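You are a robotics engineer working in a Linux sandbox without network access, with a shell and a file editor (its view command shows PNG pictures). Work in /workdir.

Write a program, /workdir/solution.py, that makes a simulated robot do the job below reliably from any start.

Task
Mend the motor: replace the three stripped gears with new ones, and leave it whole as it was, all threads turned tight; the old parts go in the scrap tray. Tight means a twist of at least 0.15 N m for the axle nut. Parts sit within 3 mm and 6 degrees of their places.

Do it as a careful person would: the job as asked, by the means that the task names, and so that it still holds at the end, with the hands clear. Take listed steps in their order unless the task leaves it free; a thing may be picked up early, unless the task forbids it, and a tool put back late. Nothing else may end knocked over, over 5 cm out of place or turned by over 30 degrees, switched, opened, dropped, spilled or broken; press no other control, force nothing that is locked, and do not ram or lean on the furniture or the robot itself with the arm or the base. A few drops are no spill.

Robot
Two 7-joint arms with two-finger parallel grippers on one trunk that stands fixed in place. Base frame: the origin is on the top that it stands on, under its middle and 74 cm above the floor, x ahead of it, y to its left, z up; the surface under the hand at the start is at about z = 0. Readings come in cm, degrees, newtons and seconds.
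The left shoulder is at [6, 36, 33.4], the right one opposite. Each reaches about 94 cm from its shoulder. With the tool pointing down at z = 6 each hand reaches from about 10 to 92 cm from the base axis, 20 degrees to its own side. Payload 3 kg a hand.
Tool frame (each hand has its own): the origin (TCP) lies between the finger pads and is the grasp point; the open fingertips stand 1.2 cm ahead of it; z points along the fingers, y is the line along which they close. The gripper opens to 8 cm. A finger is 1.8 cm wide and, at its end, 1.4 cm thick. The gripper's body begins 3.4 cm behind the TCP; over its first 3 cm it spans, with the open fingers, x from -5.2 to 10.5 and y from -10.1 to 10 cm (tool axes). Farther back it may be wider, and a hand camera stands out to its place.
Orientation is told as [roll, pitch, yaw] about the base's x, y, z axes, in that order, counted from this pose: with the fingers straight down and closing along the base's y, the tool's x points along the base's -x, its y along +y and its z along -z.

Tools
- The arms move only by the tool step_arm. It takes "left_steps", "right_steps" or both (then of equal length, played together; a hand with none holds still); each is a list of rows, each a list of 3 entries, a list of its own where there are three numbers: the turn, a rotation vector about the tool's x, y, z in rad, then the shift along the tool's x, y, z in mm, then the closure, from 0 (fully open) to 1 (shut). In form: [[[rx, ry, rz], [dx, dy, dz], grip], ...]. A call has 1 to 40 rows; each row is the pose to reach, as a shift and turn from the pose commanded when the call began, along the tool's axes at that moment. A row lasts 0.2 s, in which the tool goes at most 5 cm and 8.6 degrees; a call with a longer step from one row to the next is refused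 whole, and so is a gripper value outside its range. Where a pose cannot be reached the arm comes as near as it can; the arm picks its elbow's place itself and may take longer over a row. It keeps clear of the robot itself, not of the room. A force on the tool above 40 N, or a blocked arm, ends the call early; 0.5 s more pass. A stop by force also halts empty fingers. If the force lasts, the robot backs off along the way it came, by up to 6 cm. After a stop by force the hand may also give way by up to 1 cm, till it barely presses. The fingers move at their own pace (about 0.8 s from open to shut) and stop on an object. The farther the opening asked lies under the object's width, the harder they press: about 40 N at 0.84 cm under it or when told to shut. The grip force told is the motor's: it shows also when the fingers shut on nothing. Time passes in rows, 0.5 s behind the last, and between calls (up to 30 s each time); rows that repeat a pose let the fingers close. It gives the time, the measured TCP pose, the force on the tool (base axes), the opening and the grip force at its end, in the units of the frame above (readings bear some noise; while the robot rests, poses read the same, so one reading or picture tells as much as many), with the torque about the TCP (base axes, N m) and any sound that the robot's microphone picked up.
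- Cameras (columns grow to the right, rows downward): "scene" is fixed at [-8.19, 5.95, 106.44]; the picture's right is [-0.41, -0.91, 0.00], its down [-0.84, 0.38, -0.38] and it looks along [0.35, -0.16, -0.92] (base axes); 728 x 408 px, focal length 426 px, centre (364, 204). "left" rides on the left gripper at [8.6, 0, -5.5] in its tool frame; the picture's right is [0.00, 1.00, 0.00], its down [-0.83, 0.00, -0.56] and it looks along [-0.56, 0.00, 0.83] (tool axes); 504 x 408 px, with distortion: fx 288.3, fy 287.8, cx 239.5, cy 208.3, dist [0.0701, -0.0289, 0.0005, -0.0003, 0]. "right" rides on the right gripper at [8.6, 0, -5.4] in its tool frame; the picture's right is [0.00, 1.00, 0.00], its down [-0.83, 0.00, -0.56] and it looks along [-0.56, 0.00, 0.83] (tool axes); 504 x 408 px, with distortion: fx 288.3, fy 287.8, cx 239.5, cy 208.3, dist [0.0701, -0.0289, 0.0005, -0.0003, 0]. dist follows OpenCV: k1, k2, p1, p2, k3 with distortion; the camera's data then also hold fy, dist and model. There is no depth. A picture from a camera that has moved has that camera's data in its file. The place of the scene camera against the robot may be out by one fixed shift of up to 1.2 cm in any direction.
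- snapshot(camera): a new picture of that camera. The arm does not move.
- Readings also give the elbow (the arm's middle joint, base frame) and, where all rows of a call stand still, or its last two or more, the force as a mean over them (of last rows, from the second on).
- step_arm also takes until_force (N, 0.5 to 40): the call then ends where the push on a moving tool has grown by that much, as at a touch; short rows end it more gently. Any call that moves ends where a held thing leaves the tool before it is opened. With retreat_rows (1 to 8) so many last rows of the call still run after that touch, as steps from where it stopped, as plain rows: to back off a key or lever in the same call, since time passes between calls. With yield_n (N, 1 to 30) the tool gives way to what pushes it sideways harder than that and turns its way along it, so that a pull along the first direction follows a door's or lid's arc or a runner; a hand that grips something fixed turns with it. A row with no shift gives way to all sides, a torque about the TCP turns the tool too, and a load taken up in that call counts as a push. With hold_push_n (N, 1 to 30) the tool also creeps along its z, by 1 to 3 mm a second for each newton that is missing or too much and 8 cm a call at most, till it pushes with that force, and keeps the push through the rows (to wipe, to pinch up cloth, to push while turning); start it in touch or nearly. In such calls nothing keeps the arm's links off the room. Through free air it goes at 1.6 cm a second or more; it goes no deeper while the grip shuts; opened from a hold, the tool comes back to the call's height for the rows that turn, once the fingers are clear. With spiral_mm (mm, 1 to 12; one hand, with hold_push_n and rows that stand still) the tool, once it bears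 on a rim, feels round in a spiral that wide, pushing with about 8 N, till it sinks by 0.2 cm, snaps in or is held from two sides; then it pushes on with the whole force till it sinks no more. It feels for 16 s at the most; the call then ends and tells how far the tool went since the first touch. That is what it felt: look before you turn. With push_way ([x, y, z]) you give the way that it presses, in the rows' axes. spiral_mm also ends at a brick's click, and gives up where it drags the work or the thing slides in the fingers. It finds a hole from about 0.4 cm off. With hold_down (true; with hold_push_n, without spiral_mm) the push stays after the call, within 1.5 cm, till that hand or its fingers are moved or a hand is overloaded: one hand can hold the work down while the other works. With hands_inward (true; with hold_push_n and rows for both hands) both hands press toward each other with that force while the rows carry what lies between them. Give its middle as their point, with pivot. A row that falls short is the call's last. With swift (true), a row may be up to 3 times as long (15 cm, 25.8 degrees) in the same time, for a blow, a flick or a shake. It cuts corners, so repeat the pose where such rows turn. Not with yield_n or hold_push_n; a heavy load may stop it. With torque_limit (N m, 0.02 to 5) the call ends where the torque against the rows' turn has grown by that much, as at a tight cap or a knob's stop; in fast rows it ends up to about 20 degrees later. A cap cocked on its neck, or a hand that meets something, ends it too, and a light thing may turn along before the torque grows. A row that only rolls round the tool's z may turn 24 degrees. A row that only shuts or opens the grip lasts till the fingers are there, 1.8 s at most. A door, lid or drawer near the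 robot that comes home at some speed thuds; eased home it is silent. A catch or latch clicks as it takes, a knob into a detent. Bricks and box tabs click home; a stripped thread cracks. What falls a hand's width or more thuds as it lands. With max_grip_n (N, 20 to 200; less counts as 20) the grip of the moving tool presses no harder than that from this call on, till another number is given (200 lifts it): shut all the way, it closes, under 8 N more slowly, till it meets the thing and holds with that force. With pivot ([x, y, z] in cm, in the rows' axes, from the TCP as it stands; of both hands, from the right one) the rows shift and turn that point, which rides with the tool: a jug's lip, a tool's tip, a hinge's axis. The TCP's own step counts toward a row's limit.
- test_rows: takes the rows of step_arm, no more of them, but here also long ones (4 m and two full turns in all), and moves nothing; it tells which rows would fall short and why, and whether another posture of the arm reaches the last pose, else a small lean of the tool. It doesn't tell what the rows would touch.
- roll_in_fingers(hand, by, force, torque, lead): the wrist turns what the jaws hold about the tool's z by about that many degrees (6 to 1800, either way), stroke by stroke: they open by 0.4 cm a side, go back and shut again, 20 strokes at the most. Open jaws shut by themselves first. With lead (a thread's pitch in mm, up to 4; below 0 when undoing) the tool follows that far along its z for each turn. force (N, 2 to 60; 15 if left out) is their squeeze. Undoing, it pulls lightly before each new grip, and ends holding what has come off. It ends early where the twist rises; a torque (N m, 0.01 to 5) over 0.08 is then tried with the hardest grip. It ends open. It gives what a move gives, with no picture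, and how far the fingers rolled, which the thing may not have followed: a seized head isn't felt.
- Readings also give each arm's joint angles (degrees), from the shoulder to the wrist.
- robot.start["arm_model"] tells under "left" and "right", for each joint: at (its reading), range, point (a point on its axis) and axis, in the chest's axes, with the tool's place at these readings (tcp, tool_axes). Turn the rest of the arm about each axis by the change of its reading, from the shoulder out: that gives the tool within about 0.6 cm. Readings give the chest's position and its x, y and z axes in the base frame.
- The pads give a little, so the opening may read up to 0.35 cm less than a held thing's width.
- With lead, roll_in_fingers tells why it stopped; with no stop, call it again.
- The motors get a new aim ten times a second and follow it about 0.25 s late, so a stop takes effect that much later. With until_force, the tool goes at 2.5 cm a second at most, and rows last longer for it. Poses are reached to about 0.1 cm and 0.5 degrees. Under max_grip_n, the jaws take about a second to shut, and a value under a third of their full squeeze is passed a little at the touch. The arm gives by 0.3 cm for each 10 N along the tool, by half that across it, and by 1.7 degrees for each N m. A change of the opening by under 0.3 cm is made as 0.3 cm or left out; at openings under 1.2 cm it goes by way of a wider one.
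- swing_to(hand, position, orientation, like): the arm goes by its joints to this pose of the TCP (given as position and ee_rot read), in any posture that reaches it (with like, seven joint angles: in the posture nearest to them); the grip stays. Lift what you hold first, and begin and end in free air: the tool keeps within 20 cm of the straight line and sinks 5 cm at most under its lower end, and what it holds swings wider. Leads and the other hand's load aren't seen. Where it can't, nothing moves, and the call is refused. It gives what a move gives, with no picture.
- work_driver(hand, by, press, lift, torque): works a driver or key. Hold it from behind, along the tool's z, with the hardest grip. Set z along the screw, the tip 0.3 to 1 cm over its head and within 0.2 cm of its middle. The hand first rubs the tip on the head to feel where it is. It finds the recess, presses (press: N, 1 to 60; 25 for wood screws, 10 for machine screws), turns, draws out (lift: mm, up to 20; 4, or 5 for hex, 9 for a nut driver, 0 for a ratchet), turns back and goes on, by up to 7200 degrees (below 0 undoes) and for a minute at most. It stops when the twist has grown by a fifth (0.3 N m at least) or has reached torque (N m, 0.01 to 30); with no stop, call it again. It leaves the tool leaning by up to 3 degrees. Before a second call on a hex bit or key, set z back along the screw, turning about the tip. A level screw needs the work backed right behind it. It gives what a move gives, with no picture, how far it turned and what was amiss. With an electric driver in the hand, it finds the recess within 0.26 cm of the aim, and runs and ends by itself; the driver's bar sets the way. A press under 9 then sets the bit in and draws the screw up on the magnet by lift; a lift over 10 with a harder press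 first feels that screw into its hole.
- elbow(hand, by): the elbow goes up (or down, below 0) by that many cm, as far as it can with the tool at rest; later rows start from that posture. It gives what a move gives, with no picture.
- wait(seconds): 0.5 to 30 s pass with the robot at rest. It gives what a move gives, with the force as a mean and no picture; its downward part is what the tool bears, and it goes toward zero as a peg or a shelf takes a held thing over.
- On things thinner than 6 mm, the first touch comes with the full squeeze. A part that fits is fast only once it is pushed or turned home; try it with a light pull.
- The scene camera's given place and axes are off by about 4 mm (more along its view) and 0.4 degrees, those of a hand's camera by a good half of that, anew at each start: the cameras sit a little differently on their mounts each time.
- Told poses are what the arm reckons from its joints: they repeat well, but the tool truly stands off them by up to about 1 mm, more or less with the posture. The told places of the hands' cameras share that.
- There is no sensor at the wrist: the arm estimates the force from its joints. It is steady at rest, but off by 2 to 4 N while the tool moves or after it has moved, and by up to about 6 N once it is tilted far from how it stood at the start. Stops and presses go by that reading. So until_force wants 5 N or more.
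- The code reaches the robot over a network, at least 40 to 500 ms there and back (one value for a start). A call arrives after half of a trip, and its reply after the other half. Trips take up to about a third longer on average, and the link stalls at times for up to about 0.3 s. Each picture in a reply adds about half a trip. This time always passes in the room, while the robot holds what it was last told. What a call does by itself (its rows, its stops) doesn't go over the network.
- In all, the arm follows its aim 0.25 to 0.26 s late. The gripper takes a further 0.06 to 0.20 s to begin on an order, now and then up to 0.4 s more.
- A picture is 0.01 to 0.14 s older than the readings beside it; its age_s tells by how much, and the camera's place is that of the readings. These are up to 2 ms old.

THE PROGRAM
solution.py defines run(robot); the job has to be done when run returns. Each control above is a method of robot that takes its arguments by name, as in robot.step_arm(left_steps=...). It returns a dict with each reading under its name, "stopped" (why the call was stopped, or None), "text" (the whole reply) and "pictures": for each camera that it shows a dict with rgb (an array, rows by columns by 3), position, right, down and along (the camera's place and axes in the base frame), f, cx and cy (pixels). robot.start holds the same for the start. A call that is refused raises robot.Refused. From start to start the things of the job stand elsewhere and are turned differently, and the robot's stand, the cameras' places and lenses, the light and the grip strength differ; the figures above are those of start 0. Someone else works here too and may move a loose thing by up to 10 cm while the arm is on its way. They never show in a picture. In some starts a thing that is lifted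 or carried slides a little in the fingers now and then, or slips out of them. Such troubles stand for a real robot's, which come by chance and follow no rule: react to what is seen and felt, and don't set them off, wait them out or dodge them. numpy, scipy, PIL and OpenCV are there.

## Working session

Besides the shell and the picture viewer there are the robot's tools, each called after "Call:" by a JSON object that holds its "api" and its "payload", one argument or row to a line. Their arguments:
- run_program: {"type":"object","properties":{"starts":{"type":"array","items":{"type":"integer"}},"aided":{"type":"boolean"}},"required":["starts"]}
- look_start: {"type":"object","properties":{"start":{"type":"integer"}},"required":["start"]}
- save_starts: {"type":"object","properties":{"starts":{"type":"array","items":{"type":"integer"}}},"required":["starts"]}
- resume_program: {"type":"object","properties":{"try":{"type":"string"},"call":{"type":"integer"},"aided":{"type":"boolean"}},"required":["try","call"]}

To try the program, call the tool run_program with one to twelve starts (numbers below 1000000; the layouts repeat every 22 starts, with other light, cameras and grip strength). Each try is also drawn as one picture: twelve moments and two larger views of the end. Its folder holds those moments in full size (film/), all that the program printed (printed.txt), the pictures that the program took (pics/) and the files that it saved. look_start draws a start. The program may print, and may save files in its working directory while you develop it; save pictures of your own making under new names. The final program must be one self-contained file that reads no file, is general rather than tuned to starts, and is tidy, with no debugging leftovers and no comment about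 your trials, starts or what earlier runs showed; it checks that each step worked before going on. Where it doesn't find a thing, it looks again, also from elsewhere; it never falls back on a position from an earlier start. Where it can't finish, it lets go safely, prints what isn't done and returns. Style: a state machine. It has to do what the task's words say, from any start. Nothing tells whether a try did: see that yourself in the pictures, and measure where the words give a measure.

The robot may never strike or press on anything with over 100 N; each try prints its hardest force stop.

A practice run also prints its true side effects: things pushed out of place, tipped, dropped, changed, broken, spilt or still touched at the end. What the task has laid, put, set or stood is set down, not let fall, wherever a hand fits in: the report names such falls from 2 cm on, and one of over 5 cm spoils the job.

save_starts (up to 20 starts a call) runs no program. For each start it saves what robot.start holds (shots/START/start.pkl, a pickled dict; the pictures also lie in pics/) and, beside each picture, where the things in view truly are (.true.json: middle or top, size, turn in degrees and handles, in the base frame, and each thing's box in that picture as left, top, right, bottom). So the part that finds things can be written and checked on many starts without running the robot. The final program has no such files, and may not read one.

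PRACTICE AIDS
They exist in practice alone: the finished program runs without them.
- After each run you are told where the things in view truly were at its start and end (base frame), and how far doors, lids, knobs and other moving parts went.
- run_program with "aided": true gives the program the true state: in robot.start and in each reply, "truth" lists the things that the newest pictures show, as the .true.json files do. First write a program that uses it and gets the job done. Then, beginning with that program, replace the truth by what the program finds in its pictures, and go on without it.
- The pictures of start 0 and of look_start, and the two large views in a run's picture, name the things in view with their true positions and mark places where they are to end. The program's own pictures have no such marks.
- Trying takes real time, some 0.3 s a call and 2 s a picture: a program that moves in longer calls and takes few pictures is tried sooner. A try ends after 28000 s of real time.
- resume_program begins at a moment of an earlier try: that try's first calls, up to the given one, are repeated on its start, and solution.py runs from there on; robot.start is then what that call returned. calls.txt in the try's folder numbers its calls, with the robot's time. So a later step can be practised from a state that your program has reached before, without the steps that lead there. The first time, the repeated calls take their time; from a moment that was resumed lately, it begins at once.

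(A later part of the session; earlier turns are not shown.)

```bash
cd /workdir; grep -v '^   test' runs/021_start0/log.txt | cut -c1-230 | head -120; grep '^   test' runs/021_start0/log.txt | sort | uniq -c | sort -rn | head
```

```text
STATE survey axle nut
  # 1 1.2   [42.43,-46.7,45.0] [0.0,-0.1,0.0] [-1.3,-0.6,-0.9] 8.0 [-15.1,-32.7,-1.0,133.0,-0.5,79.6,-15.9]  
  # 2 2.9 swing_to  [39.03,-41.01,59.98] [12.1,-0.1,0.0] [-0.7,0.0,-1.7] 8.0 [17.3,-36.6,-20.2,111.1,0.3,103.5,0.8]  
  # 3 3.6   [48.49,0.05,38.06] [0.0,0.0,0.0] [0.7,1.1,0.4] 8.0 [34.3,-0.3,5.9,111.6,0.1,68.7,40.2]  
  # 4 8.6   [27.31,-0.05,35.03] [-0.1,0.0,-146.9] [0.6,0.4,0.0] 8.0 [56.2,-23.3,3.0,140.1,1.4,63.3,-88.6]  
  # 5 10.2   [24.02,0.0,34.02] [0.1,0.2,-179.7] [0.2,0.3,-0.3] 8.0 [62.9,-25.9,0.5,143.9,0.1,61.9,-116.4]  
   pic s000_survey_axle (call 6)
  # 8 15.5   [23.96,-6.47,34.01] [0.0,0.1,-34.7] [0.3,0.7,0.1] 8.0 [42.2,-16.5,23.3,133.9,7.5,61.6,26.5]  
  # 9 17.3   [23.98,-7.99,33.99] [0.2,0.2,0.2] [0.2,0.6,0.7] 8.0 [37.6,-14.3,28.5,131.3,7.8,61.9,61.8]  
   pic s001_survey_axle (call 10)
  # 12 21.4   [47.17,27.96,33.88] [-0.4,0.0,-0.2] [-0.5,1.0,0.5] 8.0 [19.1,-22.8,-7.6,141.3,-2.9,61.3,13.3]  
   pic s002_survey_axle (call 13)
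  # 15 26.7   [14.97,-8.08,23.56] [0.0,0.2,-120.0] [-0.5,1.4,1.0] 8.0 [64.0,-8.9,14.6,144.1,3.0,44.6,-43.7]  
  # 16 27.4   [15.12,-7.94,20.23] [0.1,0.2,-119.9] [-1.4,0.0,0.9] 8.0 [63.5,-5.1,15.0,145.9,1.8,39.1,-42.9]  
   pic s003_survey_axle (call 17)
STATE next_move axle nut
STATE reach_into_motor axle nut
  # 19 30.0   [14.86,-7.98,19.14] [0.1,-0.3,-119.9] [-1.0,0.5,0.2] 3.17 [63.5,-3.7,15.2,146.5,1.8,36.8,-42.7]  
   pic s004_reach_into_motor_axle (call 20)
STATE grasp axle nut
  # 21 30.8   [15.1,-8.01,17.99] [-0.5,0.1,-119.9] [-0.8,1.4,0.3] 3.17 [63.2,-1.8,15.2,146.3,1.3,35.9,-42.6]  
  # 22 33.0  {'until_force': 7} [15.02,-7.99,15.9] [0.0,0.2,-120.4] [-0.8,1.1,1.0] 3.17 [63.0,1.1,15.4,147.0,-0.8,32.1,-41.3]  
STATE unscrew axle nut
  # 23 98.3 roll_in_fingers {'by': -1080, 'force': 30, 'lead': np.float64(-1.75)} [14.96,-8.01,16.27] [0.5,-0.6,19.6] [-0.6,0.7,-0.5] 2.95 [46.7,0.8,31.8,146.6,-1.7,33.4,99.5]  ['fingers rolled: -860.0', 'strokes: 6']
  # 24 172.6 roll_in_fingers {'by': -1080, 'force': 30, 'lead': np.float64(-1.75)} [14.93,-8.02,16.68] [0.5,0.0,9.7] [0.3,0.2,-0.3] 2.95 [40.9,0.1,37.6,146.6,-0.2,33.8,88.3]  ['fingers rolled: -890.0', 'strokes: 6']
  # 25 217.3 roll_in_fingers {'by': -1080, 'force': 30, 'lead': np.float64(-1.75)} [14.91,-7.98,17.39] [0.3,0.2,19.6] [0.7,0.3,0.4] 1.84 [39.3,-1.3,39.3,146.6,1.9,34.7,96.6] STOP it has come off its thread and is still held ['fing
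STATE lift axle nut
  # 26 218.9   [14.89,-7.96,19.86] [0.3,0.2,19.6] [-1.0,1.3,0.1] 1.83 [39.9,-5.6,39.0,145.8,5.9,38.9,93.7]  
  # 27 219.7   [14.9,-7.96,20.41] [0.3,0.2,19.6] [-0.6,1.2,0.0] 1.83 [40.1,-6.5,38.8,145.6,6.7,39.9,93.1]  
   pic s005_lift_axle (call 28)
STATE set_aside axle nut
  # 30 225.1   [41.83,26.09,13.92] [0.5,0.4,-59.7] [-0.8,1.0,0.3] 1.83 [28.0,-7.0,-13.4,161.4,-5.2,25.5,-40.2]  
  # 31 226.3   [41.98,26.09,7.58] [0.1,0.0,-60.2] [0.3,1.5,0.8] 1.83 [28.9,6.8,-12.0,160.4,5.8,13.0,-48.8]  
  # 32 227.7   [41.85,26.09,2.44] [0.1,0.1,-60.1] [0.0,2.0,0.8] 1.83 [22.4,18.1,-3.5,157.9,13.9,4.1,-54.9]  
  # 33 230.2  {'until_force': 6} [41.94,26.05,1.55] [0.5,0.4,-60.1] [0.8,1.0,0.3] 1.83 [22.7,20.3,-3.5,157.2,13.8,2.6,-54.5] STOP stopped in row 10 (left hand): touch 
  # 34 231.2   [41.94,26.05,1.54] [0.5,0.4,-60.2] [0.6,0.8,0.0] 3.23 [22.7,20.3,-3.5,157.2,13.8,2.6,-54.5]  
  # 35 232.6   [41.9,26.06,7.53] [0.5,0.3,-60.2] [0.1,1.5,-0.3] 3.23 [31.1,6.9,-14.0,160.5,4.7,12.8,-47.6]  
   pic s006_set_aside_axle (call 36)
STATE next_move spacer
STATE reach_into_motor spacer
  # 38 237.2   [15.16,-8.15,19.21] [0.1,-0.1,-119.6] [0.2,0.1,0.1] 3.23 [65.0,-3.4,13.4,146.0,1.3,37.2,-42.2]  
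   pic s007_reach_into_motor_spacer (call 39)
STATE grasp spacer
  # 40 238.3   [15.05,-7.97,16.6] [0.1,-0.1,-120.1] [-1.3,1.3,0.3] 3.23 [64.7,-0.1,13.7,147.1,0.0,32.8,-41.7]  
  # 41 240.5  {'until_force': 7} [15.08,-7.97,14.35] [0.0,0.0,-120.1] [0.0,1.1,1.1] 3.23 [64.5,3.4,13.6,147.3,-1.7,29.3,-40.5]  
  # 42 241.8   [15.05,-7.96,14.35] [0.1,0.0,-120.1] [-0.2,0.9,0.9] 2.1 [64.5,3.4,13.6,147.4,-1.7,29.3,-40.5]  
STATE lift spacer
  # 43 243.6   [15.0,-7.94,16.82] [0.1,0.0,-120.1] [0.6,0.6,-0.1] 2.1 [64.4,-0.4,14.1,147.1,0.1,33.3,-41.7]  
  # 44 244.6   [15.02,-7.96,18.78] [-0.4,0.3,-120.0] [-0.6,0.3,-0.1] 2.1 [64.3,-3.0,14.2,146.1,1.4,37.2,-42.7]  
   pic s008_lift_spacer (call 45)
STATE set_aside spacer
  # 47 250.2   [49.84,23.16,18.67] [-0.6,0.3,-62.9] [-1.3,-0.2,0.5] 2.1 [32.7,-1.5,-16.4,144.5,-0.3,37.5,-46.4]  
  # 48 252.0   [52.02,23.98,7.29] [-0.1,-0.1,-59.9] [-1.2,0.8,1.0] 2.1 [28.6,18.2,-12.3,141.4,11.1,21.2,-53.4]  
  # 49 253.3   [51.97,24.0,2.37] [-0.4,0.3,-59.9] [-0.8,0.7,1.0] 2.1 [27.4,26.5,-9.9,139.1,16.7,16.0,-57.6]  
  # 50 256.5  {'until_force': 6} [51.99,24.03,1.34] [-0.5,0.3,-59.9] [0.4,0.2,1.0] 2.1 [26.4,28.2,-8.9,138.4,17.2,14.9,-58.1] STOP stopped in row 13 (left hand): touch 
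  # 51 257.6   [51.94,24.06,1.34] [-0.5,0.3,-59.9] [0.7,0.1,0.5] 3.3 [26.4,28.2,-8.9,138.5,17.2,14.8,-58.1]  
  # 52 259.0   [51.96,24.05,7.32] [-0.5,0.3,-59.9] [0.2,1.6,0.4] 3.3 [30.1,18.3,-13.7,141.2,11.8,22.0,-53.9]  
   pic s009_set_aside_spacer (call 53)
STATE next_move hub shell
STATE reach_into_motor hub shell
  # 55 264.1   [14.9,-7.95,19.22] [-0.2,0.0,-120.1] [0.2,0.8,0.9] 4.6 [67.4,-3.7,11.3,146.2,1.4,37.5,-42.6]  
   pic s010_reach_into_motor_hub (call 56)
STATE grasp hub shell
  # 57 265.3   [15.07,-8.01,15.07] [-0.2,0.0,-120.0] [0.2,-0.4,0.1] 4.6 [66.8,2.4,11.5,147.1,-0.7,30.7,-41.2]  
  # 58 267.5  {'until_force': 7} [14.98,-8.0,12.95] [0.3,0.1,-120.0] [0.3,0.5,0.6] 4.6 [66.8,5.6,11.3,147.5,-3.1,26.9,-39.2]  
  # 59 269.2   [15.02,-8.0,12.93] [0.3,0.1,-120.1] [0.7,0.3,0.8] 3.38 [66.8,5.6,11.3,147.5,-3.1,26.9,-39.3]  
STATE lift hub shell
  # 60 270.7   [15.0,-7.95,15.44] [0.3,0.1,-120.0] [0.0,0.3,-5.3] 3.38 [66.4,1.6,11.9,147.4,-1.2,30.9,-40.6]  
  # 61 272.7   [15.06,-7.96,25.3] [0.3,0.1,-120.1] [0.7,1.0,-5.8] 3.38 [66.2,-11.0,12.2,143.5,2.8,47.2,-43.7]  
   pic s011_lift_hub (call 62)
STATE set_aside hub shell
  # 64 278.5   [46.57,28.73,28.24] [0.4,0.2,-61.9] [-0.3,0.7,-4.2] 3.38 [30.5,-21.2,-19.9,147.6,-9.5,52.7,-44.3]  
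  # 65 281.4   [58.02,37.75,13.86] [0.2,0.1,-45.3] [0.0,0.6,-4.8] 3.38 [26.0,15.2,-27.1,133.3,12.0,33.7,-55.6]  
  # 66 282.8   [57.89,38.06,8.91] [0.2,0.1,-45.3] [-0.4,0.4,-5.5] 3.38 [22.6,22.0,-23.0,132.9,17.7,27.8,-60.0]  
  # 67 285.7  {'until_force': 6} [57.98,37.92,7.96] [0.2,0.2,-44.8] [-1.3,0.3,-6.1] 3.38 [22.0,23.4,-22.0,132.5,18.7,26.9,-60.0] STOP stopped in row 12 (left hand): touch 
  # 68 286.7   [58.0,37.92,7.97] [0.2,0.1,-44.8] [-1.2,0.1,-0.5] 4.58 [22.0,23.4,-22.0,132.5,18.7,26.9,-60.0]  
  # 69 288.1   [57.93,37.99,13.93] [0.2,0.2,-44.8] [0.0,0.8,0.6] 4.58 [24.8,14.9,-26.2,133.4,11.3,33.7,-54.9]  
   pic s012_set_aside_hub (call 70)
STATE next_move retaining plate
STATE reach_into_motor retaining plate
STATE inspect_gearing retaining plate
  # 72 293.3   [16.94,-8.05,20.06] [-0.1,0.0,-180.0] [0.4,0.5,0.4] 4.58 [78.6,-3.9,-2.6,145.0,-0.4,38.9,-103.6]  
  # 73 294.1   [17.09,-7.96,20.27] [0.2,0.0,-179.8] [0.3,1.0,0.5] 4.58 [78.5,-4.3,-2.7,145.2,-0.2,39.0,-103.8]  
   pic s013_inspect_gearing_retaining (call 74)
STATE next_move retaining plate
STATE reach_into_motor retaining plate
  # 76 299.7   [15.69,-8.05,20.26] [0.2,30.0,-45.1] [1.0,1.0,0.3] 3.78 [75.9,9.2,-3.6,125.2,14.1,73.4,19.7]  
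  # 77 301.9   [15.26,-8.0,19.16] [-0.1,39.8,0.1] [0.4,-0.1,1.4] 3.78 [70.8,5.9,-5.1,134.9,40.8,64.7,39.3]  
   pic s014_reach_into_motor_retaining (call 78)
STATE grasp retaining plate
  # 79 303.3   [15.22,-7.98,13.74] [0.2,40.3,0.1] [0.0,0.9,0.2] 3.78 [70.2,13.1,-3.9,134.7,44.1,60.1,34.1]  
  # 80 305.5  {'until_force': 7} [15.25,-7.98,11.58] [0.0,39.7,0.0] [1.3,1.7,0.8] 3.78 [70.1,15.9,-3.2,134.5,45.3,57.6,32.2]  
  # 81 306.5   [15.25,-7.98,11.57] [0.0,39.7,0.0] [1.3,1.5,0.9] 2.82 [70.1,15.9,-3.2,134.5,45.3,57.6,32.2]  
STATE lift retaining plate
  # 82 308.0   [15.21,-7.97,14.05] [0.0,39.7,0.0] [1.0,1.8,0.1] 2.82 [69.9,12.4,-3.3,135.0,43.7,59.7,34.6]  
  # 83 309.4   [15.22,-7.98,19.36] [0.0,39.7,0.0] [0.9,0.8,-0.8] 2.82 [69.2,5.6,-3.4,135.0,40.4,64.9,39.6]  
   pic s015_lift_retaining (call 84)
STATE set_aside retaining plate
set_aside: no way leads there
STATE recover retaining plate
   pic s016_recover_retaining (call 127)
  # 128 316.1   [15.23,-7.99,19.36] [0.0,39.7,0.0] [1.1,0.8,-0.6] 2.82 [69.2,5.7,-3.4,134.9,40.5,64.9,39.6]  
STATE set_aside retaining plate
set_aside: no way leads there
STATE recover retaining plate
   pic s017_recover_retaining (call 171)
  # 172 322.5   [15.23,-7.99,19.36] [0.0,39.7,0.0] [1.1,0.8,-0.7] 2.82 [69.2,5.7,-3.4,134.9,40.5,64.9,39.6]  
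STATE set_aside retaining plate
set_aside: no way leads there
STATE recover retaining plate
   pic s018_recover_retaining (call 215)
  # 216 328.5   [15.23,-7.99,19.36] [0.0,39.7,0.0] [1.1,1.0,-0.7] 2.82 [69.2,5.7,-3.4,134.9,40.5,64.9,39.6]  
STATE set_aside retaining plate
set_aside: no way leads there
STATE recover retaining plate
   pic s019_recover_retaining (call 259)
  # 260 334.7   [15.23,-7.99,19.36] [0.0,39.7,0.0] [1.2,0.9,-0.6] 2.82 [69.2,5.7,-3.4,134.9,40.5,64.9,39.6]  
STATE set_aside retaining plate
set_aside: no way leads there
real seconds 562
     10    test: left hand would fall short: row 2, 3, 4, 5 (row 2: the arm is stretched; short by 4.5 cm and 9.0 degrees; no clear posture reaches the last pose from 
     10    test: left hand would fall short: row 2, 3, 4, 5 (row 2: the arm is stretched; short by 0.7 cm and 2.0 degrees; no clear posture reaches the last pose from 
      5    test: left hand would fall short: row 3, 4, 5 (row 3: the arm is stretched; short by 21.9 cm and 53.0 degrees; no clear posture reaches the last pose from h
      5    test: left hand would fall short: row 3, 4, 5 (row 3: the arm is stretched; short by 21.5 cm and 52.0 degrees; no clear posture reaches the last pose from h
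      5    test: left hand would fall short: row 3, 4, 5 (row 3: the arm is stretched; short by 21.4 cm and 52.0 degrees; no clear posture reaches the last pose from h
      5    test: left hand would fall short: row 3, 4, 5 (row 3: the arm is stretched; short by 21.0 cm and 52.0 degrees; no clear posture reaches the last pose from h
      5    test: left hand would fall short: row 3, 4, 5 (row 3: the arm is stretched; short by 20.6 cm and 51.0 degrees; no clear posture reaches the last pose from h
      5    test: left hand would fall short: row 3, 4, 5 (row 3: the arm is stretched; short by 20.4 cm and 51.0 degrees; no clear posture reaches the last pose from h
      5    test: left hand would fall short: row 3, 4, 5 (row 3: the arm is stretched; short by 20.2 cm and 51.0 degrees; no clear posture reaches the last pose from h
      5    test: left hand would fall short: row 3, 4, 5 (row 3: the arm is stretched; short by 19.9 cm and 50.0 degrees; no clear posture reaches the last pose from h
```

```bash
cd /workdir && cat > dev/tr.py <<'E'
import sys,glob,pickle
d=sys.argv[1]; names=sys.argv[2:]
for f in sorted(glob.glob(d+'/s*.pkl')):
    p=pickle.load(open(f,'rb'))
    print(f.split('/')[-1][:-4], [ (t['name'][:6],[round(x,2) for x in t['centre']],round(t.get('yaw',0),1),round(t.get('tilt',0),1)) for t in (p['truth'] or []) if any(n in t['name'] for n in names)])
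E
python dev/tr.py runs/021_start0 leaflet; grep '^   test' runs/021_start0/log.txt | head -44 | cut -c30-150; python -c "
import pickle
p=pickle.load(open('runs/021_start0/s015_lift_retaining.pkl','rb'))
for t in p['truth']: print(t)"
```

```text
s000_survey_axle [('hub mo', [44.0, -8.0, 13.3], -90.0, 0)]
s001_survey_axle [('hub mo', [44.0, -8.0, 13.3], -90.0, 0)]
s002_survey_axle [('hub mo', [44.0, -8.0, 13.3], -90.0, 0)]
s003_survey_axle [('hub mo', [44.0, -8.0, 13.3], -90.0, 0)]
s004_reach_into_motor_axle [('hub mo', [44.0, -8.0, 13.3], -90.0, 0)]
s005_lift_axle [('hub mo', [44.0, -8.0, 13.3], -90.0, 0)]
s006_set_aside_axle [('hub mo', [44.0, -8.0, 13.3], -90.0, 0)]
s007_reach_into_motor_spacer [('hub mo', [44.0, -8.0, 13.3], -90.0, 0)]
s008_lift_spacer [('hub mo', [44.0, -8.0, 13.3], -90.0, 0)]
s009_set_aside_spacer [('hub mo', [44.3, -8.3, 13.3], -91.0, 0)]
s010_reach_into_motor_hub [('hub mo', [44.3, -8.3, 13.3], -91.0, 0)]
s011_lift_hub [('hub mo', [44.3, -8.3, 13.3], -91.0, 0)]
s012_set_aside_hub []
s013_inspect_gearing_retaining [('hub mo', [44.3, -8.3, 13.3], -91.0, 0)]
s014_reach_into_motor_retaining [('hub mo', [44.3, -8.3, 13.3], -91.0, 0)]
s015_lift_retaining [('hub mo', [44.3, -8.3, 13.3], -91.0, 0)]
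s016_recover_retaining [('hub mo', [44.3, -8.3, 13.3], -91.0, 0)]
s017_recover_retaining [('hub mo', [44.3, -8.3, 13.3], -91.0, 0)]
s018_recover_retaining [('hub mo', [44.3, -8.3, 13.3], -91.0, 0)]
s019_recover_retaining [('hub mo', [44.3, -8.3, 13.3], -91.0, 0)]
 short: row 3, 4, 5 (row 3: the arm is stretched; short by 19.9 cm and 50.0 degrees; no clear posture reaches the last po
 short: row 3, 4, 5 (row 3: the arm is stretched; short by 21.3 cm and 52.0 degrees; no clear posture reaches the last po
 short: row 3, 4, 5 (row 3: the arm is stretched; short by 20.4 cm and 51.0 degrees; no clear posture reaches the last po
 short: row 2, 3, 4, 5 (row 2: the arm is stretched; short by 0.4 cm and 1.0 degrees; no clear posture reaches the last p
 short: row 3, 4, 5 (row 3: the arm is stretched; short by 21.4 cm and 52.0 degrees; no clear posture reaches the last po
 short: row 2, 3, 4, 5 (row 2: the arm is stretched; short by 0.8 cm and 2.0 degrees; no clear posture reaches the last p
 short: row 2, 3, 4, 5 (row 2: the arm is stretched; short by 0.9 cm and 2.0 degrees; no clear posture reaches the last p
 short: row 2, 3, 4, 5 (row 2: the arm is stretched; short by 1.3 cm and 2.0 degrees; no clear posture reaches the last p
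 short: row 2, 3, 4, 5 (row 2: the arm is stretched; short by 0.7 cm and 2.0 degrees; no clear posture reaches the last p
 short: row 3, 4, 5 (row 3: the arm is stretched; short by 19.0 cm and 49.0 degrees; no clear posture reaches the last po
 short: row 3, 4, 5 (row 3: the arm is stretched; short by 20.2 cm and 51.0 degrees; no clear posture reaches the last po
 short: row 3, 4, 5 (row 3: the arm is stretched; short by 19.4 cm and 50.0 degrees; no clear posture reaches the last po
 short: row 3, 4, 5 (row 3: the arm is stretched; short by 20.6 cm and 51.0 degrees; no clear posture reaches the last po
 short: row 3, 4, 5 (row 3: the arm is stretched; short by 21.0 cm and 52.0 degrees; no clear posture reaches the last po
 short: row 3, 4, 5 (row 3: the arm is stretched; short by 20.7 cm and 51.0 degrees; no clear posture reaches the last po
 short: row 3, 4, 5 (row 3: the arm is stretched; short by 21.5 cm and 52.0 degrees; no clear posture reaches the last po
 short: row 2, 3, 4, 5 (row 2: the arm is stretched; short by 0.7 cm and 2.0 degrees; no clear posture reaches the last p
 short: row 3, 4, 5 (row 3: the arm is stretched; short by 21.9 cm and 53.0 degrees; no clear posture reaches the last po
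 short: row 2, 3, 4, 5 (row 2: the arm is stretched; short by 5.9 cm and 11.0 degrees; no clear posture reaches the last 
 short: row 2, 3, 4, 5 (row 2: the arm is stretched; short by 4.5 cm and 9.0 degrees; no clear posture reaches the last p
 short: row 2, 3, 4, 5 (row 2: the arm is stretched; short by 6.3 cm and 12.0 degrees; no clear posture reaches the last 
 short: row 2, 3, 4, 5 (row 2: the arm is stretched; short by 6.5 cm and 12.0 degrees; no clear posture reaches the last 
 short: row 2, 3, 4, 5 (row 2: the arm is stretched; short by 5.0 cm and 10.0 degrees; no clear posture reaches the last 
 short: row 2, 3, 4, 5 (row 2: the arm is stretched; short by 6.9 cm and 13.0 degrees; no clear posture reaches the last 
 short: row 2, 3, 4, 5 (row 2: the arm is stretched; short by 7.1 cm and 13.0 degrees; no clear posture reaches the last 
 short: row 2, 3, 4, 5 (row 2: the arm is stretched; short by 7.4 cm and 13.0 degrees; no clear posture reaches the last 
 short: row 2, 3, 4, 5 (row 2: the arm is stretched; short by 6.1 cm and 12.0 degrees; no clear posture reaches the last 
 short: row 2, 3, 4, 5 (row 2: the arm is stretched; short by 1.9 cm and 4.0 degrees; no clear posture reaches the last p
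 short: row 2, 3, 4, 5 (row 2: the arm is stretched; short by 3.2 cm and 7.0 degrees; no clear posture reaches the last p
 short: row 2, 3, 4, 5 (row 2: the arm is stretched; short by 2.4 cm and 5.0 degrees; no clear posture reaches the last p
 short: row 2, 3, 4, 5 (row 2: the arm is stretched; short by 7.7 cm and 14.0 degrees; no clear posture reaches the last 
 short: row 2, 3, 4, 5 (row 2: the arm is stretched; short by 8.0 cm and 14.0 degrees; no clear posture reaches the last 
 short: row 2, 3, 4, 5 (row 2: the arm is stretched; short by 4.6 cm and 9.0 degrees; no clear posture reaches the last p
 short: row 2, 3, 4, 5 (row 2: the arm is stretched; short by 3.7 cm and 8.0 degrees; no clear posture reaches the last p
 short: row 2, 3, 4, 5 (row 2: the arm is stretched; short by 2.9 cm and 6.0 degrees; no clear posture reaches the last p
 short: row 2, 3, 4, 5 (row 2: the arm is stretched; short by 4.2 cm and 9.0 degrees; no clear posture reaches the last p
 short: row 2, 3, 4, 5 (row 2: the arm is stretched; short by 8.2 cm and 14.0 degrees; no clear posture reaches the last 
 short: row 2, 3, 4, 5 (row 2: the arm is stretched; short by 8.6 cm and 15.0 degrees; no clear posture reaches the last 
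 short: row 2, 3, 4, 5 (row 2: the arm is stretched; short by 5.2 cm and 10.0 degrees; no clear posture reaches the last 
 short: row 2, 3, 4, 5 (row 2: the arm is stretched; short by 4.1 cm and 9.0 degrees; no clear posture reaches the last p
 short: row 2, 3, 4, 5 (row 2: the arm is stretched; short by 4.5 cm and 9.0 degrees; no clear posture reaches the last p
 short: row 2, 3, 4, 5 (row 2: the arm is stretched; short by 2.8 cm and 6.0 degrees; no clear posture reaches the last p
 short: row 3, 4, 5 (row 3: the arm is stretched; short by 19.9 cm and 50.0 degrees; no clear posture reaches the last po
 short: row 3, 4, 5 (row 3: the arm is stretched; short by 21.3 cm and 53.0 degrees; no clear posture reaches the last po
{'name': 'planet gear', 'centre': [25.6, -20.7, 2.9], 'size': [4.3, 4.3, 1.2], 'yaw': -96.0, 'tilt': 0, 'foot_top_z': [2.3, 3.5]}
{'name': 'planet gear', 'centre': [24.8, -28.2, 2.9], 'size': [4.3, 4.3, 1.2], 'yaw': -65.0, 'tilt': 0, 'foot_top_z': [2.3, 3.5]}
{'name': 'planet gear', 'centre': [24.0, -35.6, 2.9], 'size': [4.3, 4.3, 1.2], 'yaw': -34.0, 'tilt': 0, 'foot_top_z': [2.3, 3.5]}
{'name': 'retaining plate', 'centre': [14.1, -8.0, 18.1], 'size': [7.6, 6.9, 1.4], 'yaw': -90.0, 'tilt': 0, 'foot_top_z': [17.4, 18.8]}
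{'name': 'hub shell', 'centre': [58.0, 37.9, 4.0], 'size': [13.9, 13.9, 8.0], 'yaw': -15.0, 'tilt': 0, 'foot_top_z': [0.0, 8.0]}
{'name': 'axle nut', 'centre': [42.0, 26.0, 0.6], 'size': [2.5, 2.5, 1.2], 'yaw': -30.0, 'tilt': 0, 'foot_top_z': [0.0, 1.2]}
{'name': 'stripped gear', 'centre': [11.6, -8.0, 8.9], 'size': [4.3, 4.3, 1.2], 'yaw': 180.0, 'tilt': 0, 'foot_top_z': [8.3, 9.5]}
{'name': 'stripped gear', 'centre': [16.7, -10.9, 8.9], 'size': [4.3, 4.3, 1.2], 'yaw': -60.0, 'tilt': 0, 'foot_top_z': [8.3, 9.5]}
{'name': 'stripped gear', 'centre': [16.7, -5.1, 8.9], 'size': [4.3, 4.3, 1.2], 'yaw': 60.0, 'tilt': 0, 'foot_top_z': [8.3, 9.5]}
{'name': 'mot scrap', 'top': [23.6, 16.8, 0.4], 'size': [19.4, 12.4], 'yaw': -75.0}
{'name': 'hub motor core', 'centre': [15.0, -8.0, 8.0], 'size': [14.0, 12.2, 15.9], 'yaw': -90.0, 'tilt': 0, 'foot_top_z': [0.0, 15.9]}
{'name': 'gear board', 'centre': [24.8, -28.2, 1.5], 'size': [22.0, 8.0, 2.9], 'yaw': -96.0, 'tilt': 0, 'foot_top_z': [0.0, 2.9]}
{'name': 'hub motor leaflet', 'centre': [44.3, -8.3, 13.3], 'size': [42.0, 19.3, 26.5], 'yaw': -91.0, 'tilt': 0, 'foot_top_z': [0.0, 26.5]}
{'name': 'scrap tray', 'centre': [23.6, 16.8, 1.5], 'size': [20.0, 13.0, 3.0], 'yaw': -75.0, 'tilt': 0, 'foot_top_z': [0.0, 3.0]}
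```

```bash
cd /workdir && grep -v '^   test' runs/021_start10/log.txt | cut -c1-200 | head -42; grep '^   test' runs/021_start10/log.txt | head -30 | cut -c30-150; cat dev/kin.py
```

```text
STATE survey axle nut
  # 1 1.2   [60.53,0.53,44.96] [0.0,0.0,0.1] [0.4,0.2,-0.4] 8.0 [28.2,18.6,7.1,76.4,-2.3,85.1,35.0]  
  # 2 3.6 swing_to  [38.99,-41.02,60.0] [12.1,0.0,0.2] [0.9,-0.8,0.5] 8.0 [17.1,-36.4,-20.1,110.9,0.3,103.7,0.6]  
  # 3 4.4   [37.26,41.79,38.03] [0.0,0.0,0.0] [1.7,-1.4,0.9] 8.0 [-12.9,-44.3,1.9,150.9,1.4,73.5,-11.8]  
  # 4 9.4   [29.3,-0.04,35.75] [-0.1,0.1,-127.0] [1.9,-0.4,0.8] 8.0 [30.9,-23.8,23.9,137.4,10.3,65.1,-78.4]  
  # 5 11.6   [24.07,-0.03,33.98] [0.3,0.1,-180.0] [1.2,-1.6,1.6] 8.0 [42.7,-27.5,19.1,143.9,9.9,62.3,-124.8]  
   pic s000_survey_axle (call 6)
  # 7 16.8   [37.44,8.57,37.36] [0.0,0.1,-27.1] [0.0,-1.6,-0.4] 8.0 [5.1,-29.1,31.6,137.1,15.8,69.1,0.5]  
  # 8 18.2   [40.03,9.93,38.01] [0.1,0.2,-0.3] [-1.3,-0.8,-0.9] 8.0 [-3.1,-28.2,35.5,134.4,17.0,70.3,22.8]  
  # 9 19.2   [39.99,9.93,45.04] [0.1,0.1,-0.4] [0.8,0.5,-0.8] 8.0 [-3.1,-29.3,32.7,125.3,15.5,80.4,23.1]  
  # 10 21.5 swing_to  [38.95,41.08,60.01] [-12.0,-0.2,-0.1] [1.4,-2.9,-0.4] 8.0 [17.2,-36.7,-20.1,111.1,0.1,103.5,0.8]  
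  # 11 24.9   [36.16,0.08,37.93] [0.0,0.2,-0.4] [1.0,-1.1,0.6] 8.0 [27.6,-16.3,20.6,128.1,6.3,67.5,45.4]  
  # 13 27.5   [23.91,11.82,33.92] [-0.1,0.0,0.1] [-0.2,-0.6,1.9] 8.0 [34.0,-7.9,34.3,124.9,5.0,61.8,65.6]  
   pic s001_survey_axle (call 14)
  # 16 31.7   [47.13,-23.94,34.12] [-0.1,0.0,0.0] [0.3,-0.9,-0.1] 8.0 [17.3,-21.0,-0.8,139.4,-0.4,61.6,16.6]  
   pic s002_survey_axle (call 17)
  # 19 37.1   [14.9,12.02,23.65] [-0.4,0.1,120.2] [-0.5,-1.7,0.6] 8.0 [57.2,-2.8,22.3,137.1,1.0,45.4,-41.4]  
  # 20 37.9   [15.04,11.91,20.13] [0.1,-0.1,120.2] [-0.4,-0.8,0.0] 8.0 [56.9,1.2,22.4,138.7,-0.5,40.2,-40.6]  
   pic s003_survey_axle (call 21)
STATE next_move axle nut
STATE reach_into_motor axle nut
  # 23 40.0   [15.03,12.05,19.23] [0.1,-0.1,119.6] [0.6,-1.5,0.9] 3.2 [56.8,2.6,22.4,138.7,-1.3,38.9,-39.4]  
   pic s004_reach_into_motor_axle (call 24)
STATE grasp axle nut
  # 25 41.0   [14.93,11.97,18.0] [0.1,-0.1,120.2] [0.3,-0.5,1.3] 3.2 [56.9,4.0,22.4,139.3,-2.3,36.9,-39.1]  
  # 26 43.2  {'until_force': 7} [15.01,12.0,15.9] [-0.4,0.1,120.2] [1.5,-1.0,1.5] 3.2 [57.1,6.9,21.9,139.6,-5.3,33.9,-36.9]  
STATE unscrew axle nut
  # 27 108.7 roll_in_fingers {'by': -1080, 'force': 30, 'lead': np.float64(-1.75)} [14.99,11.99,16.34] [0.4,-0.1,-49.7] [0.3,-0.8,1.2] 2.94 [2.5,25.3,75.2,137.5,-38.6,42.2,-203.6]  ['fingers rolled: -
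  # 28 179.8 roll_in_fingers {'by': -1080, 'force': 30, 'lead': np.float64(-1.75)} [15.01,12.0,16.75] [0.4,0.4,-48.9] [0.6,-0.3,0.0] 2.94 [-1.1,30.4,79.0,137.0,-44.2,45.3,-200.8]  ['fingers rolled: -9
  # 29 210.3 roll_in_fingers {'by': -1080, 'force': 30, 'lead': np.float64(-1.75)} [15.0,12.06,17.35] [0.3,0.4,-49.0] [-0.1,-1.2,0.9] 1.86 [-2.9,33.6,81.5,136.3,-46.8,48.3,-199.0] STOP it has come off
STATE lift axle nut
  # 30 211.9   [15.02,12.04,19.9] [0.3,0.4,-49.0] [0.8,-1.5,0.7] 1.86 [-7.5,36.5,87.9,135.5,-47.5,53.4,-198.4]  
  # 31 212.7   [15.01,12.03,20.39] [0.3,0.4,-49.0] [1.6,-1.1,0.0] 1.86 [-8.2,36.4,88.9,135.4,-47.0,54.0,-198.7]  
   pic s005_lift_axle (call 32)
STATE set_aside axle nut
set_aside: no way leads there
STATE recover axle nut
   pic s006_recover_axle (call 63)
  # 64 218.7   [14.99,12.03,20.39] [0.3,0.4,-49.0] [1.5,-1.1,0.0] 1.86 [-8.2,36.4,88.9,135.4,-47.0,54.0,-198.7]  
STATE set_aside axle nut
set_aside: no way leads there
STATE recover axle nut
l short: row 4, 5, 6, 7 (row 4: joint 2, 7 at its end (1 is at the shoulder); short by 7.1 cm and 172.0 degrees; another 
l short: row 4, 5, 6, 7 (row 4: joint 2, 7 at its end (1 is at the shoulder); short by 6.6 cm and 173.0 degrees; another 
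l short: row 4, 5, 6, 7 (row 4: joint 2, 7 at its end (1 is at the shoulder); short by 6.7 cm and 175.0 degrees; another 
l short: row 5, 6, 7 (row 5: joint 2, 7 at its end (1 is at the shoulder); short by 5.0 cm and 140.0 degrees; another pos
l short: row 5, 6, 7 (row 5: joint 2, 7 at its end (1 is at the shoulder); short by 5.3 cm and 140.0 degrees; another pos
l short: row 5, 6, 7 (row 5: joint 2, 7 at its end (1 is at the shoulder); short by 4.8 cm and 139.0 degrees; another pos
l short: row 4, 5, 6, 7 (row 4: joint 2, 7 at its end (1 is at the shoulder); short by 6.3 cm and 170.0 degrees; another 
l short: row 4, 5, 6, 7 (row 4: the arm would meet the robot's body; short by 6.7 cm and 176.0 degrees; another posture o
l short: row 4, 5, 6, 7 (row 4: joint 2, 7 at its end (1 is at the shoulder); short by 6.3 cm and 170.0 degrees; another 
l short: row 4, 5, 6, 7 (row 4: joint 2, 7 at its end (1 is at the shoulder); short by 7.0 cm and 173.0 degrees; another 
l short: row 4, 5, 6, 7 (row 4: joint 2, 7 at its end (1 is at the shoulder); short by 6.8 cm and 172.0 degrees; another 
l short: row 4, 5, 6, 7 (row 4: joint 2, 7 at its end (1 is at the shoulder); short by 7.0 cm and 172.0 degrees; another 
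l short: row 4, 5, 6, 7 (row 4: joint 2, 7 at its end (1 is at the shoulder); short by 7.8 cm and 178.0 degrees; another 
l short: row 4, 5, 6, 7 (row 4: joint 2, 7 at its end (1 is at the shoulder); short by 8.0 cm and 178.0 degrees; another 
l short: row 4, 5, 6, 7 (row 4: joint 2, 7 at its end (1 is at the shoulder); short by 8.7 cm and 179.0 degrees; another 
l short: row 4, 5, 6, 7 (row 4: joint 2, 7 at its end (1 is at the shoulder); short by 8.1 cm and 180.0 degrees; another 
l short: row 4, 5, 6, 7 (row 4: joint 2, 7 at its end (1 is at the shoulder); short by 8.4 cm and 180.0 degrees; another 
l short: row 4, 5, 6, 7 (row 4: joint 2, 7 at its end (1 is at the shoulder); short by 9.0 cm and 181.0 degrees; another 
l short: row 4, 5, 6, 7 (row 4: joint 2, 7 at its end (1 is at the shoulder); short by 7.5 cm and 176.0 degrees; another 
l short: row 4, 5, 6, 7 (row 4: joint 2, 7 at its end (1 is at the shoulder); short by 7.1 cm and 176.0 degrees; another 
l short: row 4, 5, 6, 7 (row 4: joint 2, 7 at its end (1 is at the shoulder); short by 7.2 cm and 177.0 degrees; another 
l short: row 5, 6, 7 (row 5: joint 2, 7 at its end (1 is at the shoulder); short by 4.7 cm and 139.0 degrees; another pos
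l short: row 5, 6, 7 (row 5: joint 2, 7 at its end (1 is at the shoulder); short by 4.8 cm and 138.0 degrees; another pos
l short: row 5, 6, 7 (row 5: joint 2, 7 at its end (1 is at the shoulder); short by 5.0 cm and 139.0 degrees; another pos
l short: row 4, 5, 6, 7 (row 4: joint 2, 7 at its end (1 is at the shoulder); short by 7.4 cm and 177.0 degrees; another 
l short: row 4, 5, 6, 7 (row 4: joint 2, 7 at its end (1 is at the shoulder); short by 7.5 cm and 178.0 degrees; another 
l short: row 4, 5, 6, 7 (row 4: joint 2, 7 at its end (1 is at the shoulder); short by 7.5 cm and 176.0 degrees; another 
l short: row 4, 5, 6, 7 (row 4: joint 2, 7 at its end (1 is at the shoulder); short by 8.0 cm and 180.0 degrees; another 
l short: row 4, 5, 6, 7 (row 4: joint 2, 7 at its end (1 is at the shoulder); short by 9.0 cm and 181.0 degrees; another 
l short: row 4, 5, 6, 7 (row 4: joint 2, 7 at its end (1 is at the shoulder); short by 8.1 cm and 179.0 degrees; another 
import numpy as np, pickle
from scipy.spatial.transform import Rotation as Rot
from scipy.optimize import least_squares
R0 = np.diag([-1.0, 1.0, -1.0])
def rot_of(rpy): return Rot.from_euler('xyz', rpy, degrees=True).as_matrix() @ R0
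def down(yaw, pitch=0, roll=0): return rot_of([roll, pitch, yaw])
LO=np.array([-164,-99,-164,6,-164,-33,-209.]); HI=np.array([164,99,164,174,164,179,119.])
A=[0,0,0,8.25,-8.25,0,8.8]; D=[33.4,0,31.6,0,38.4,0,0]; AL=np.radians([0,-90,90,90,-90,90,90])
def frames(j,side):
    s=1 if side=='right' else -1
    q=np.radians([s*j[0],j[1],s*j[2],-j[3],s*j[4],180-j[5],s*j[6]])
    T=np.eye(4); T[:3,3]=[6,-36*s,0]; out=[]
    for i in range(7):
        c,sn,ca,sa=np.cos(q[i]),np.sin(q[i]),np.cos(AL[i]),np.sin(AL[i])
        T=T@np.array([[c,-sn,0,A[i]],[sn*ca,c*ca,-sa,-D[i]*sa],[sn*sa,c*sa,ca,D[i]*ca],[0,0,0,1]]); out.append(T)
    out.append(T@np.array([[-1,0,0,0],[0,-1,0,0],[0,0,1,20.7],[0,0,0,1]]))
    return out
def fk(j,side):
    T=frames(j,side)[-1]; return T[:3,3],T[:3,:3]
def caps(j,side):
    F=frames(j,side); P=lambda i,p:F[i][:3,:3]@np.array(p,float)+F[i][:3,3]
    s=1 if side=='right' else -1
    C={}
    C['l0']=(np.array([6,-36*s,3.]),np.array([6,-36*s,9.]),7.0)
    C['l0b']=(np.array([3,-27*s,3.]),np.array([9,-27*s,3.]),6.5)
    C['l1']=(np.array([6,-36*s,14.]),np.array([6,-36*s,30.]),6.0)
    C['l2']=(P(1,[0,0,-7]),P(1,[0,0,7]),6.0)
    C['l3']=(P(2,[0,0,-26]),P(2,[0,0,-7]),6.0)
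    C['l4']=(P(3,[0,0,-6]),P(3,[0,0,6]),6.0)
    C['l5']=(P(4,[0,0,-31]),P(4,[0,0,-21]),6.0)
    C['l5b']=(P(4,[0,6,-20]),P(4,[0,8,-1]),4.0)
    C['l6']=(P(5,[0,0,-8]),P(5,[0,0,1]),5.0)
    C['l7']=(P(6,[0,0,-4]),P(6,[0,0,7]),4.6)
    C['hand']=(P(7,[0,-7.5,-6.5]),P(7,[0,7.5,-6.5]),3.3)
    C['cam']=(P(7,[3,0,-9]),P(7,[9,0,-6]),2.0)
    C['box']=(P(7,[-3.6,0,-6]),P(7,[-3.6,0,-8]),2.0)
    return C
POLE={'pole':(np.array([0,0,12.]),np.array([-8,0,85.]),3.0),'br':(np.array([-4,0,10.]),np.array([5,0,10.]),3.5)}
def segd(a,b,c,d):
    u,v,w=b-a,d-c,a-c
    A_,B,C_,D_,E=u@u,u@v,v@v,u@w,v@w
    den=A_*C_-B*B
    s=np.clip((B*E-C_*D_)/den,0,1) if den>1e-9 else 0.
    t=np.clip((B*s+E)/C_,0,1); s=np.clip((B*t-D_)/A_,0,1)
    return np.linalg.norm(w+s*u-t*v)
def clear(C1,C2,k1=None,k2=None):
    return min((segd(a[0],a[1],b[0],b[1])-a[2]-b[2],n,m) for n,a in C1.items() if k1 is None or n in k1 for m,b in C2.items() if k2 is None or m in k2)
MOV=['l4','l5','l5b','l6','l7','hand','cam','box']
def selfclear(C): return min(clear(C,C,['l5b','l6','l7','hand','cam','box'],['l0','l0b','l1','l2']),clear(C,POLE,MOV+['l3']))
def ik(p,R,side,seed,fix=None):
    def res(j):
        pp,RR=fk(j,side)
        r=np.r_[pp-p,20*Rot.from_matrix(RR@R.T).as_rotvec(),1e-4*(j-seed)]
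        return r if fix is None else np.r_[r,0.3*(j[fix[0]]-fix[1])]
    o=least_squares(res,np.clip(seed,LO+.1,HI-.1),bounds=(LO,HI),x_scale=30,max_nfev=60)
    return o.x,np.linalg.norm(o.fun[:6])
if __name__=='__main__':
    for i in (0,2,10):
        s=pickle.load(open(f'/workdir/shots/{i}/start.pkl','rb'))
        for h in ('left','right'):
            p,R=fk(s[h+'_joint angles'],h); print(p.round(2),s[h+'_position'],Rot.from_matrix(R@R0).as_euler('xyz',degrees=True).round(1))
    for j in ([29.0, -23.0, 52.7, 162.7, 31.4, 36.4, 114.1],[29.5, 0.4, 27.6, 149.9, -43.8, 24.6, 96.5]):
        p,R=fk(j,'left'); print(p.round(2),Rot.from_matrix(R@R0).as_euler('xyz',degrees=True).round(1))
```

```bash
cd /workdir && cat dev/mont.py dev/topv.py; python dev/mont.py v/a.png 4 1 runs/021_start0/s00[0-9]*.png runs/021_start0/s01[0-5]*.png
```

```text
import sys, cv2, numpy as np
def mont(files, out, cols=3, scale=1.0, crop=None):
    ims=[cv2.imread(f) if isinstance(f,str) else f for f in files]
    if crop: ims=[i[crop[1]:crop[3],crop[0]:crop[2]] for i in ims]
    if scale!=1: ims=[cv2.resize(i,None,fx=scale,fy=scale,interpolation=cv2.INTER_CUBIC if scale>1 else cv2.INTER_AREA) for i in ims]
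    h=max(i.shape[0] for i in ims); w=max(i.shape[1] for i in ims)
    rows=(len(ims)+cols-1)//cols
    M=np.zeros((rows*h,cols*w,3),np.uint8)
    for k,i in enumerate(ims):
        i=i.copy()
        if isinstance(files[k],str): cv2.putText(i,files[k].split('/')[-1][:-4],(3,12),0,0.4,(0,255,255),1)
        M[k//cols*h:k//cols*h+i.shape[0],k%cols*w:k%cols*w+i.shape[1]]=i
    cv2.imwrite(out,M)
if __name__=='__main__':
    mont(sys.argv[4:],sys.argv[1],int(sys.argv[2]),float(sys.argv[3]))
import pickle,numpy as np,cv2,sys
sys.path.insert(0,'dev')
from mont import mont
def top(p,z=0,res=0.3):
    xs=np.arange(85,-10,-res); ys=np.arange(75,-75,-res)
    X,Y=np.meshgrid(xs,ys,indexing='ij'); P=np.stack([X,Y,np.full_like(X,z)],-1)-np.array(p['position'])
    d=P@np.array(p['along']); u=p['cx']+p['f']*(P@np.array(p['right']))/d; v=p['cy']+p['f']*(P@np.array(p['down']))/d
    im=cv2.remap(p['rgb'][...,::-1].copy(),u.astype('f4'),v.astype('f4'),cv2.INTER_LINEAR)
    for x in range(0,81,20): cv2.line(im,(0,int((85-x)/res)),(im.shape[1],int((85-x)/res)),(255,255,0),1); cv2.putText(im,str(x),(0,int((85-x)/res)-2),0,.4,(0,255,255))
    for y in range(-60,61,20): cv2.line(im,(int((75-y)/res),0),(int((75-y)/res),im.shape[0]),(255,255,0),1); cv2.putText(im,str(y),(int((75-y)/res)+2,10),0,.4,(0,255,255))
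    return im
ims=[top(pickle.load(open(f'shots/{i}/start.pkl','rb'))['pictures']['scene']) for i in (0,1,3,5,7,8,10,32,12,13,15,21)]
mont(ims,'v/a.png',4)
```

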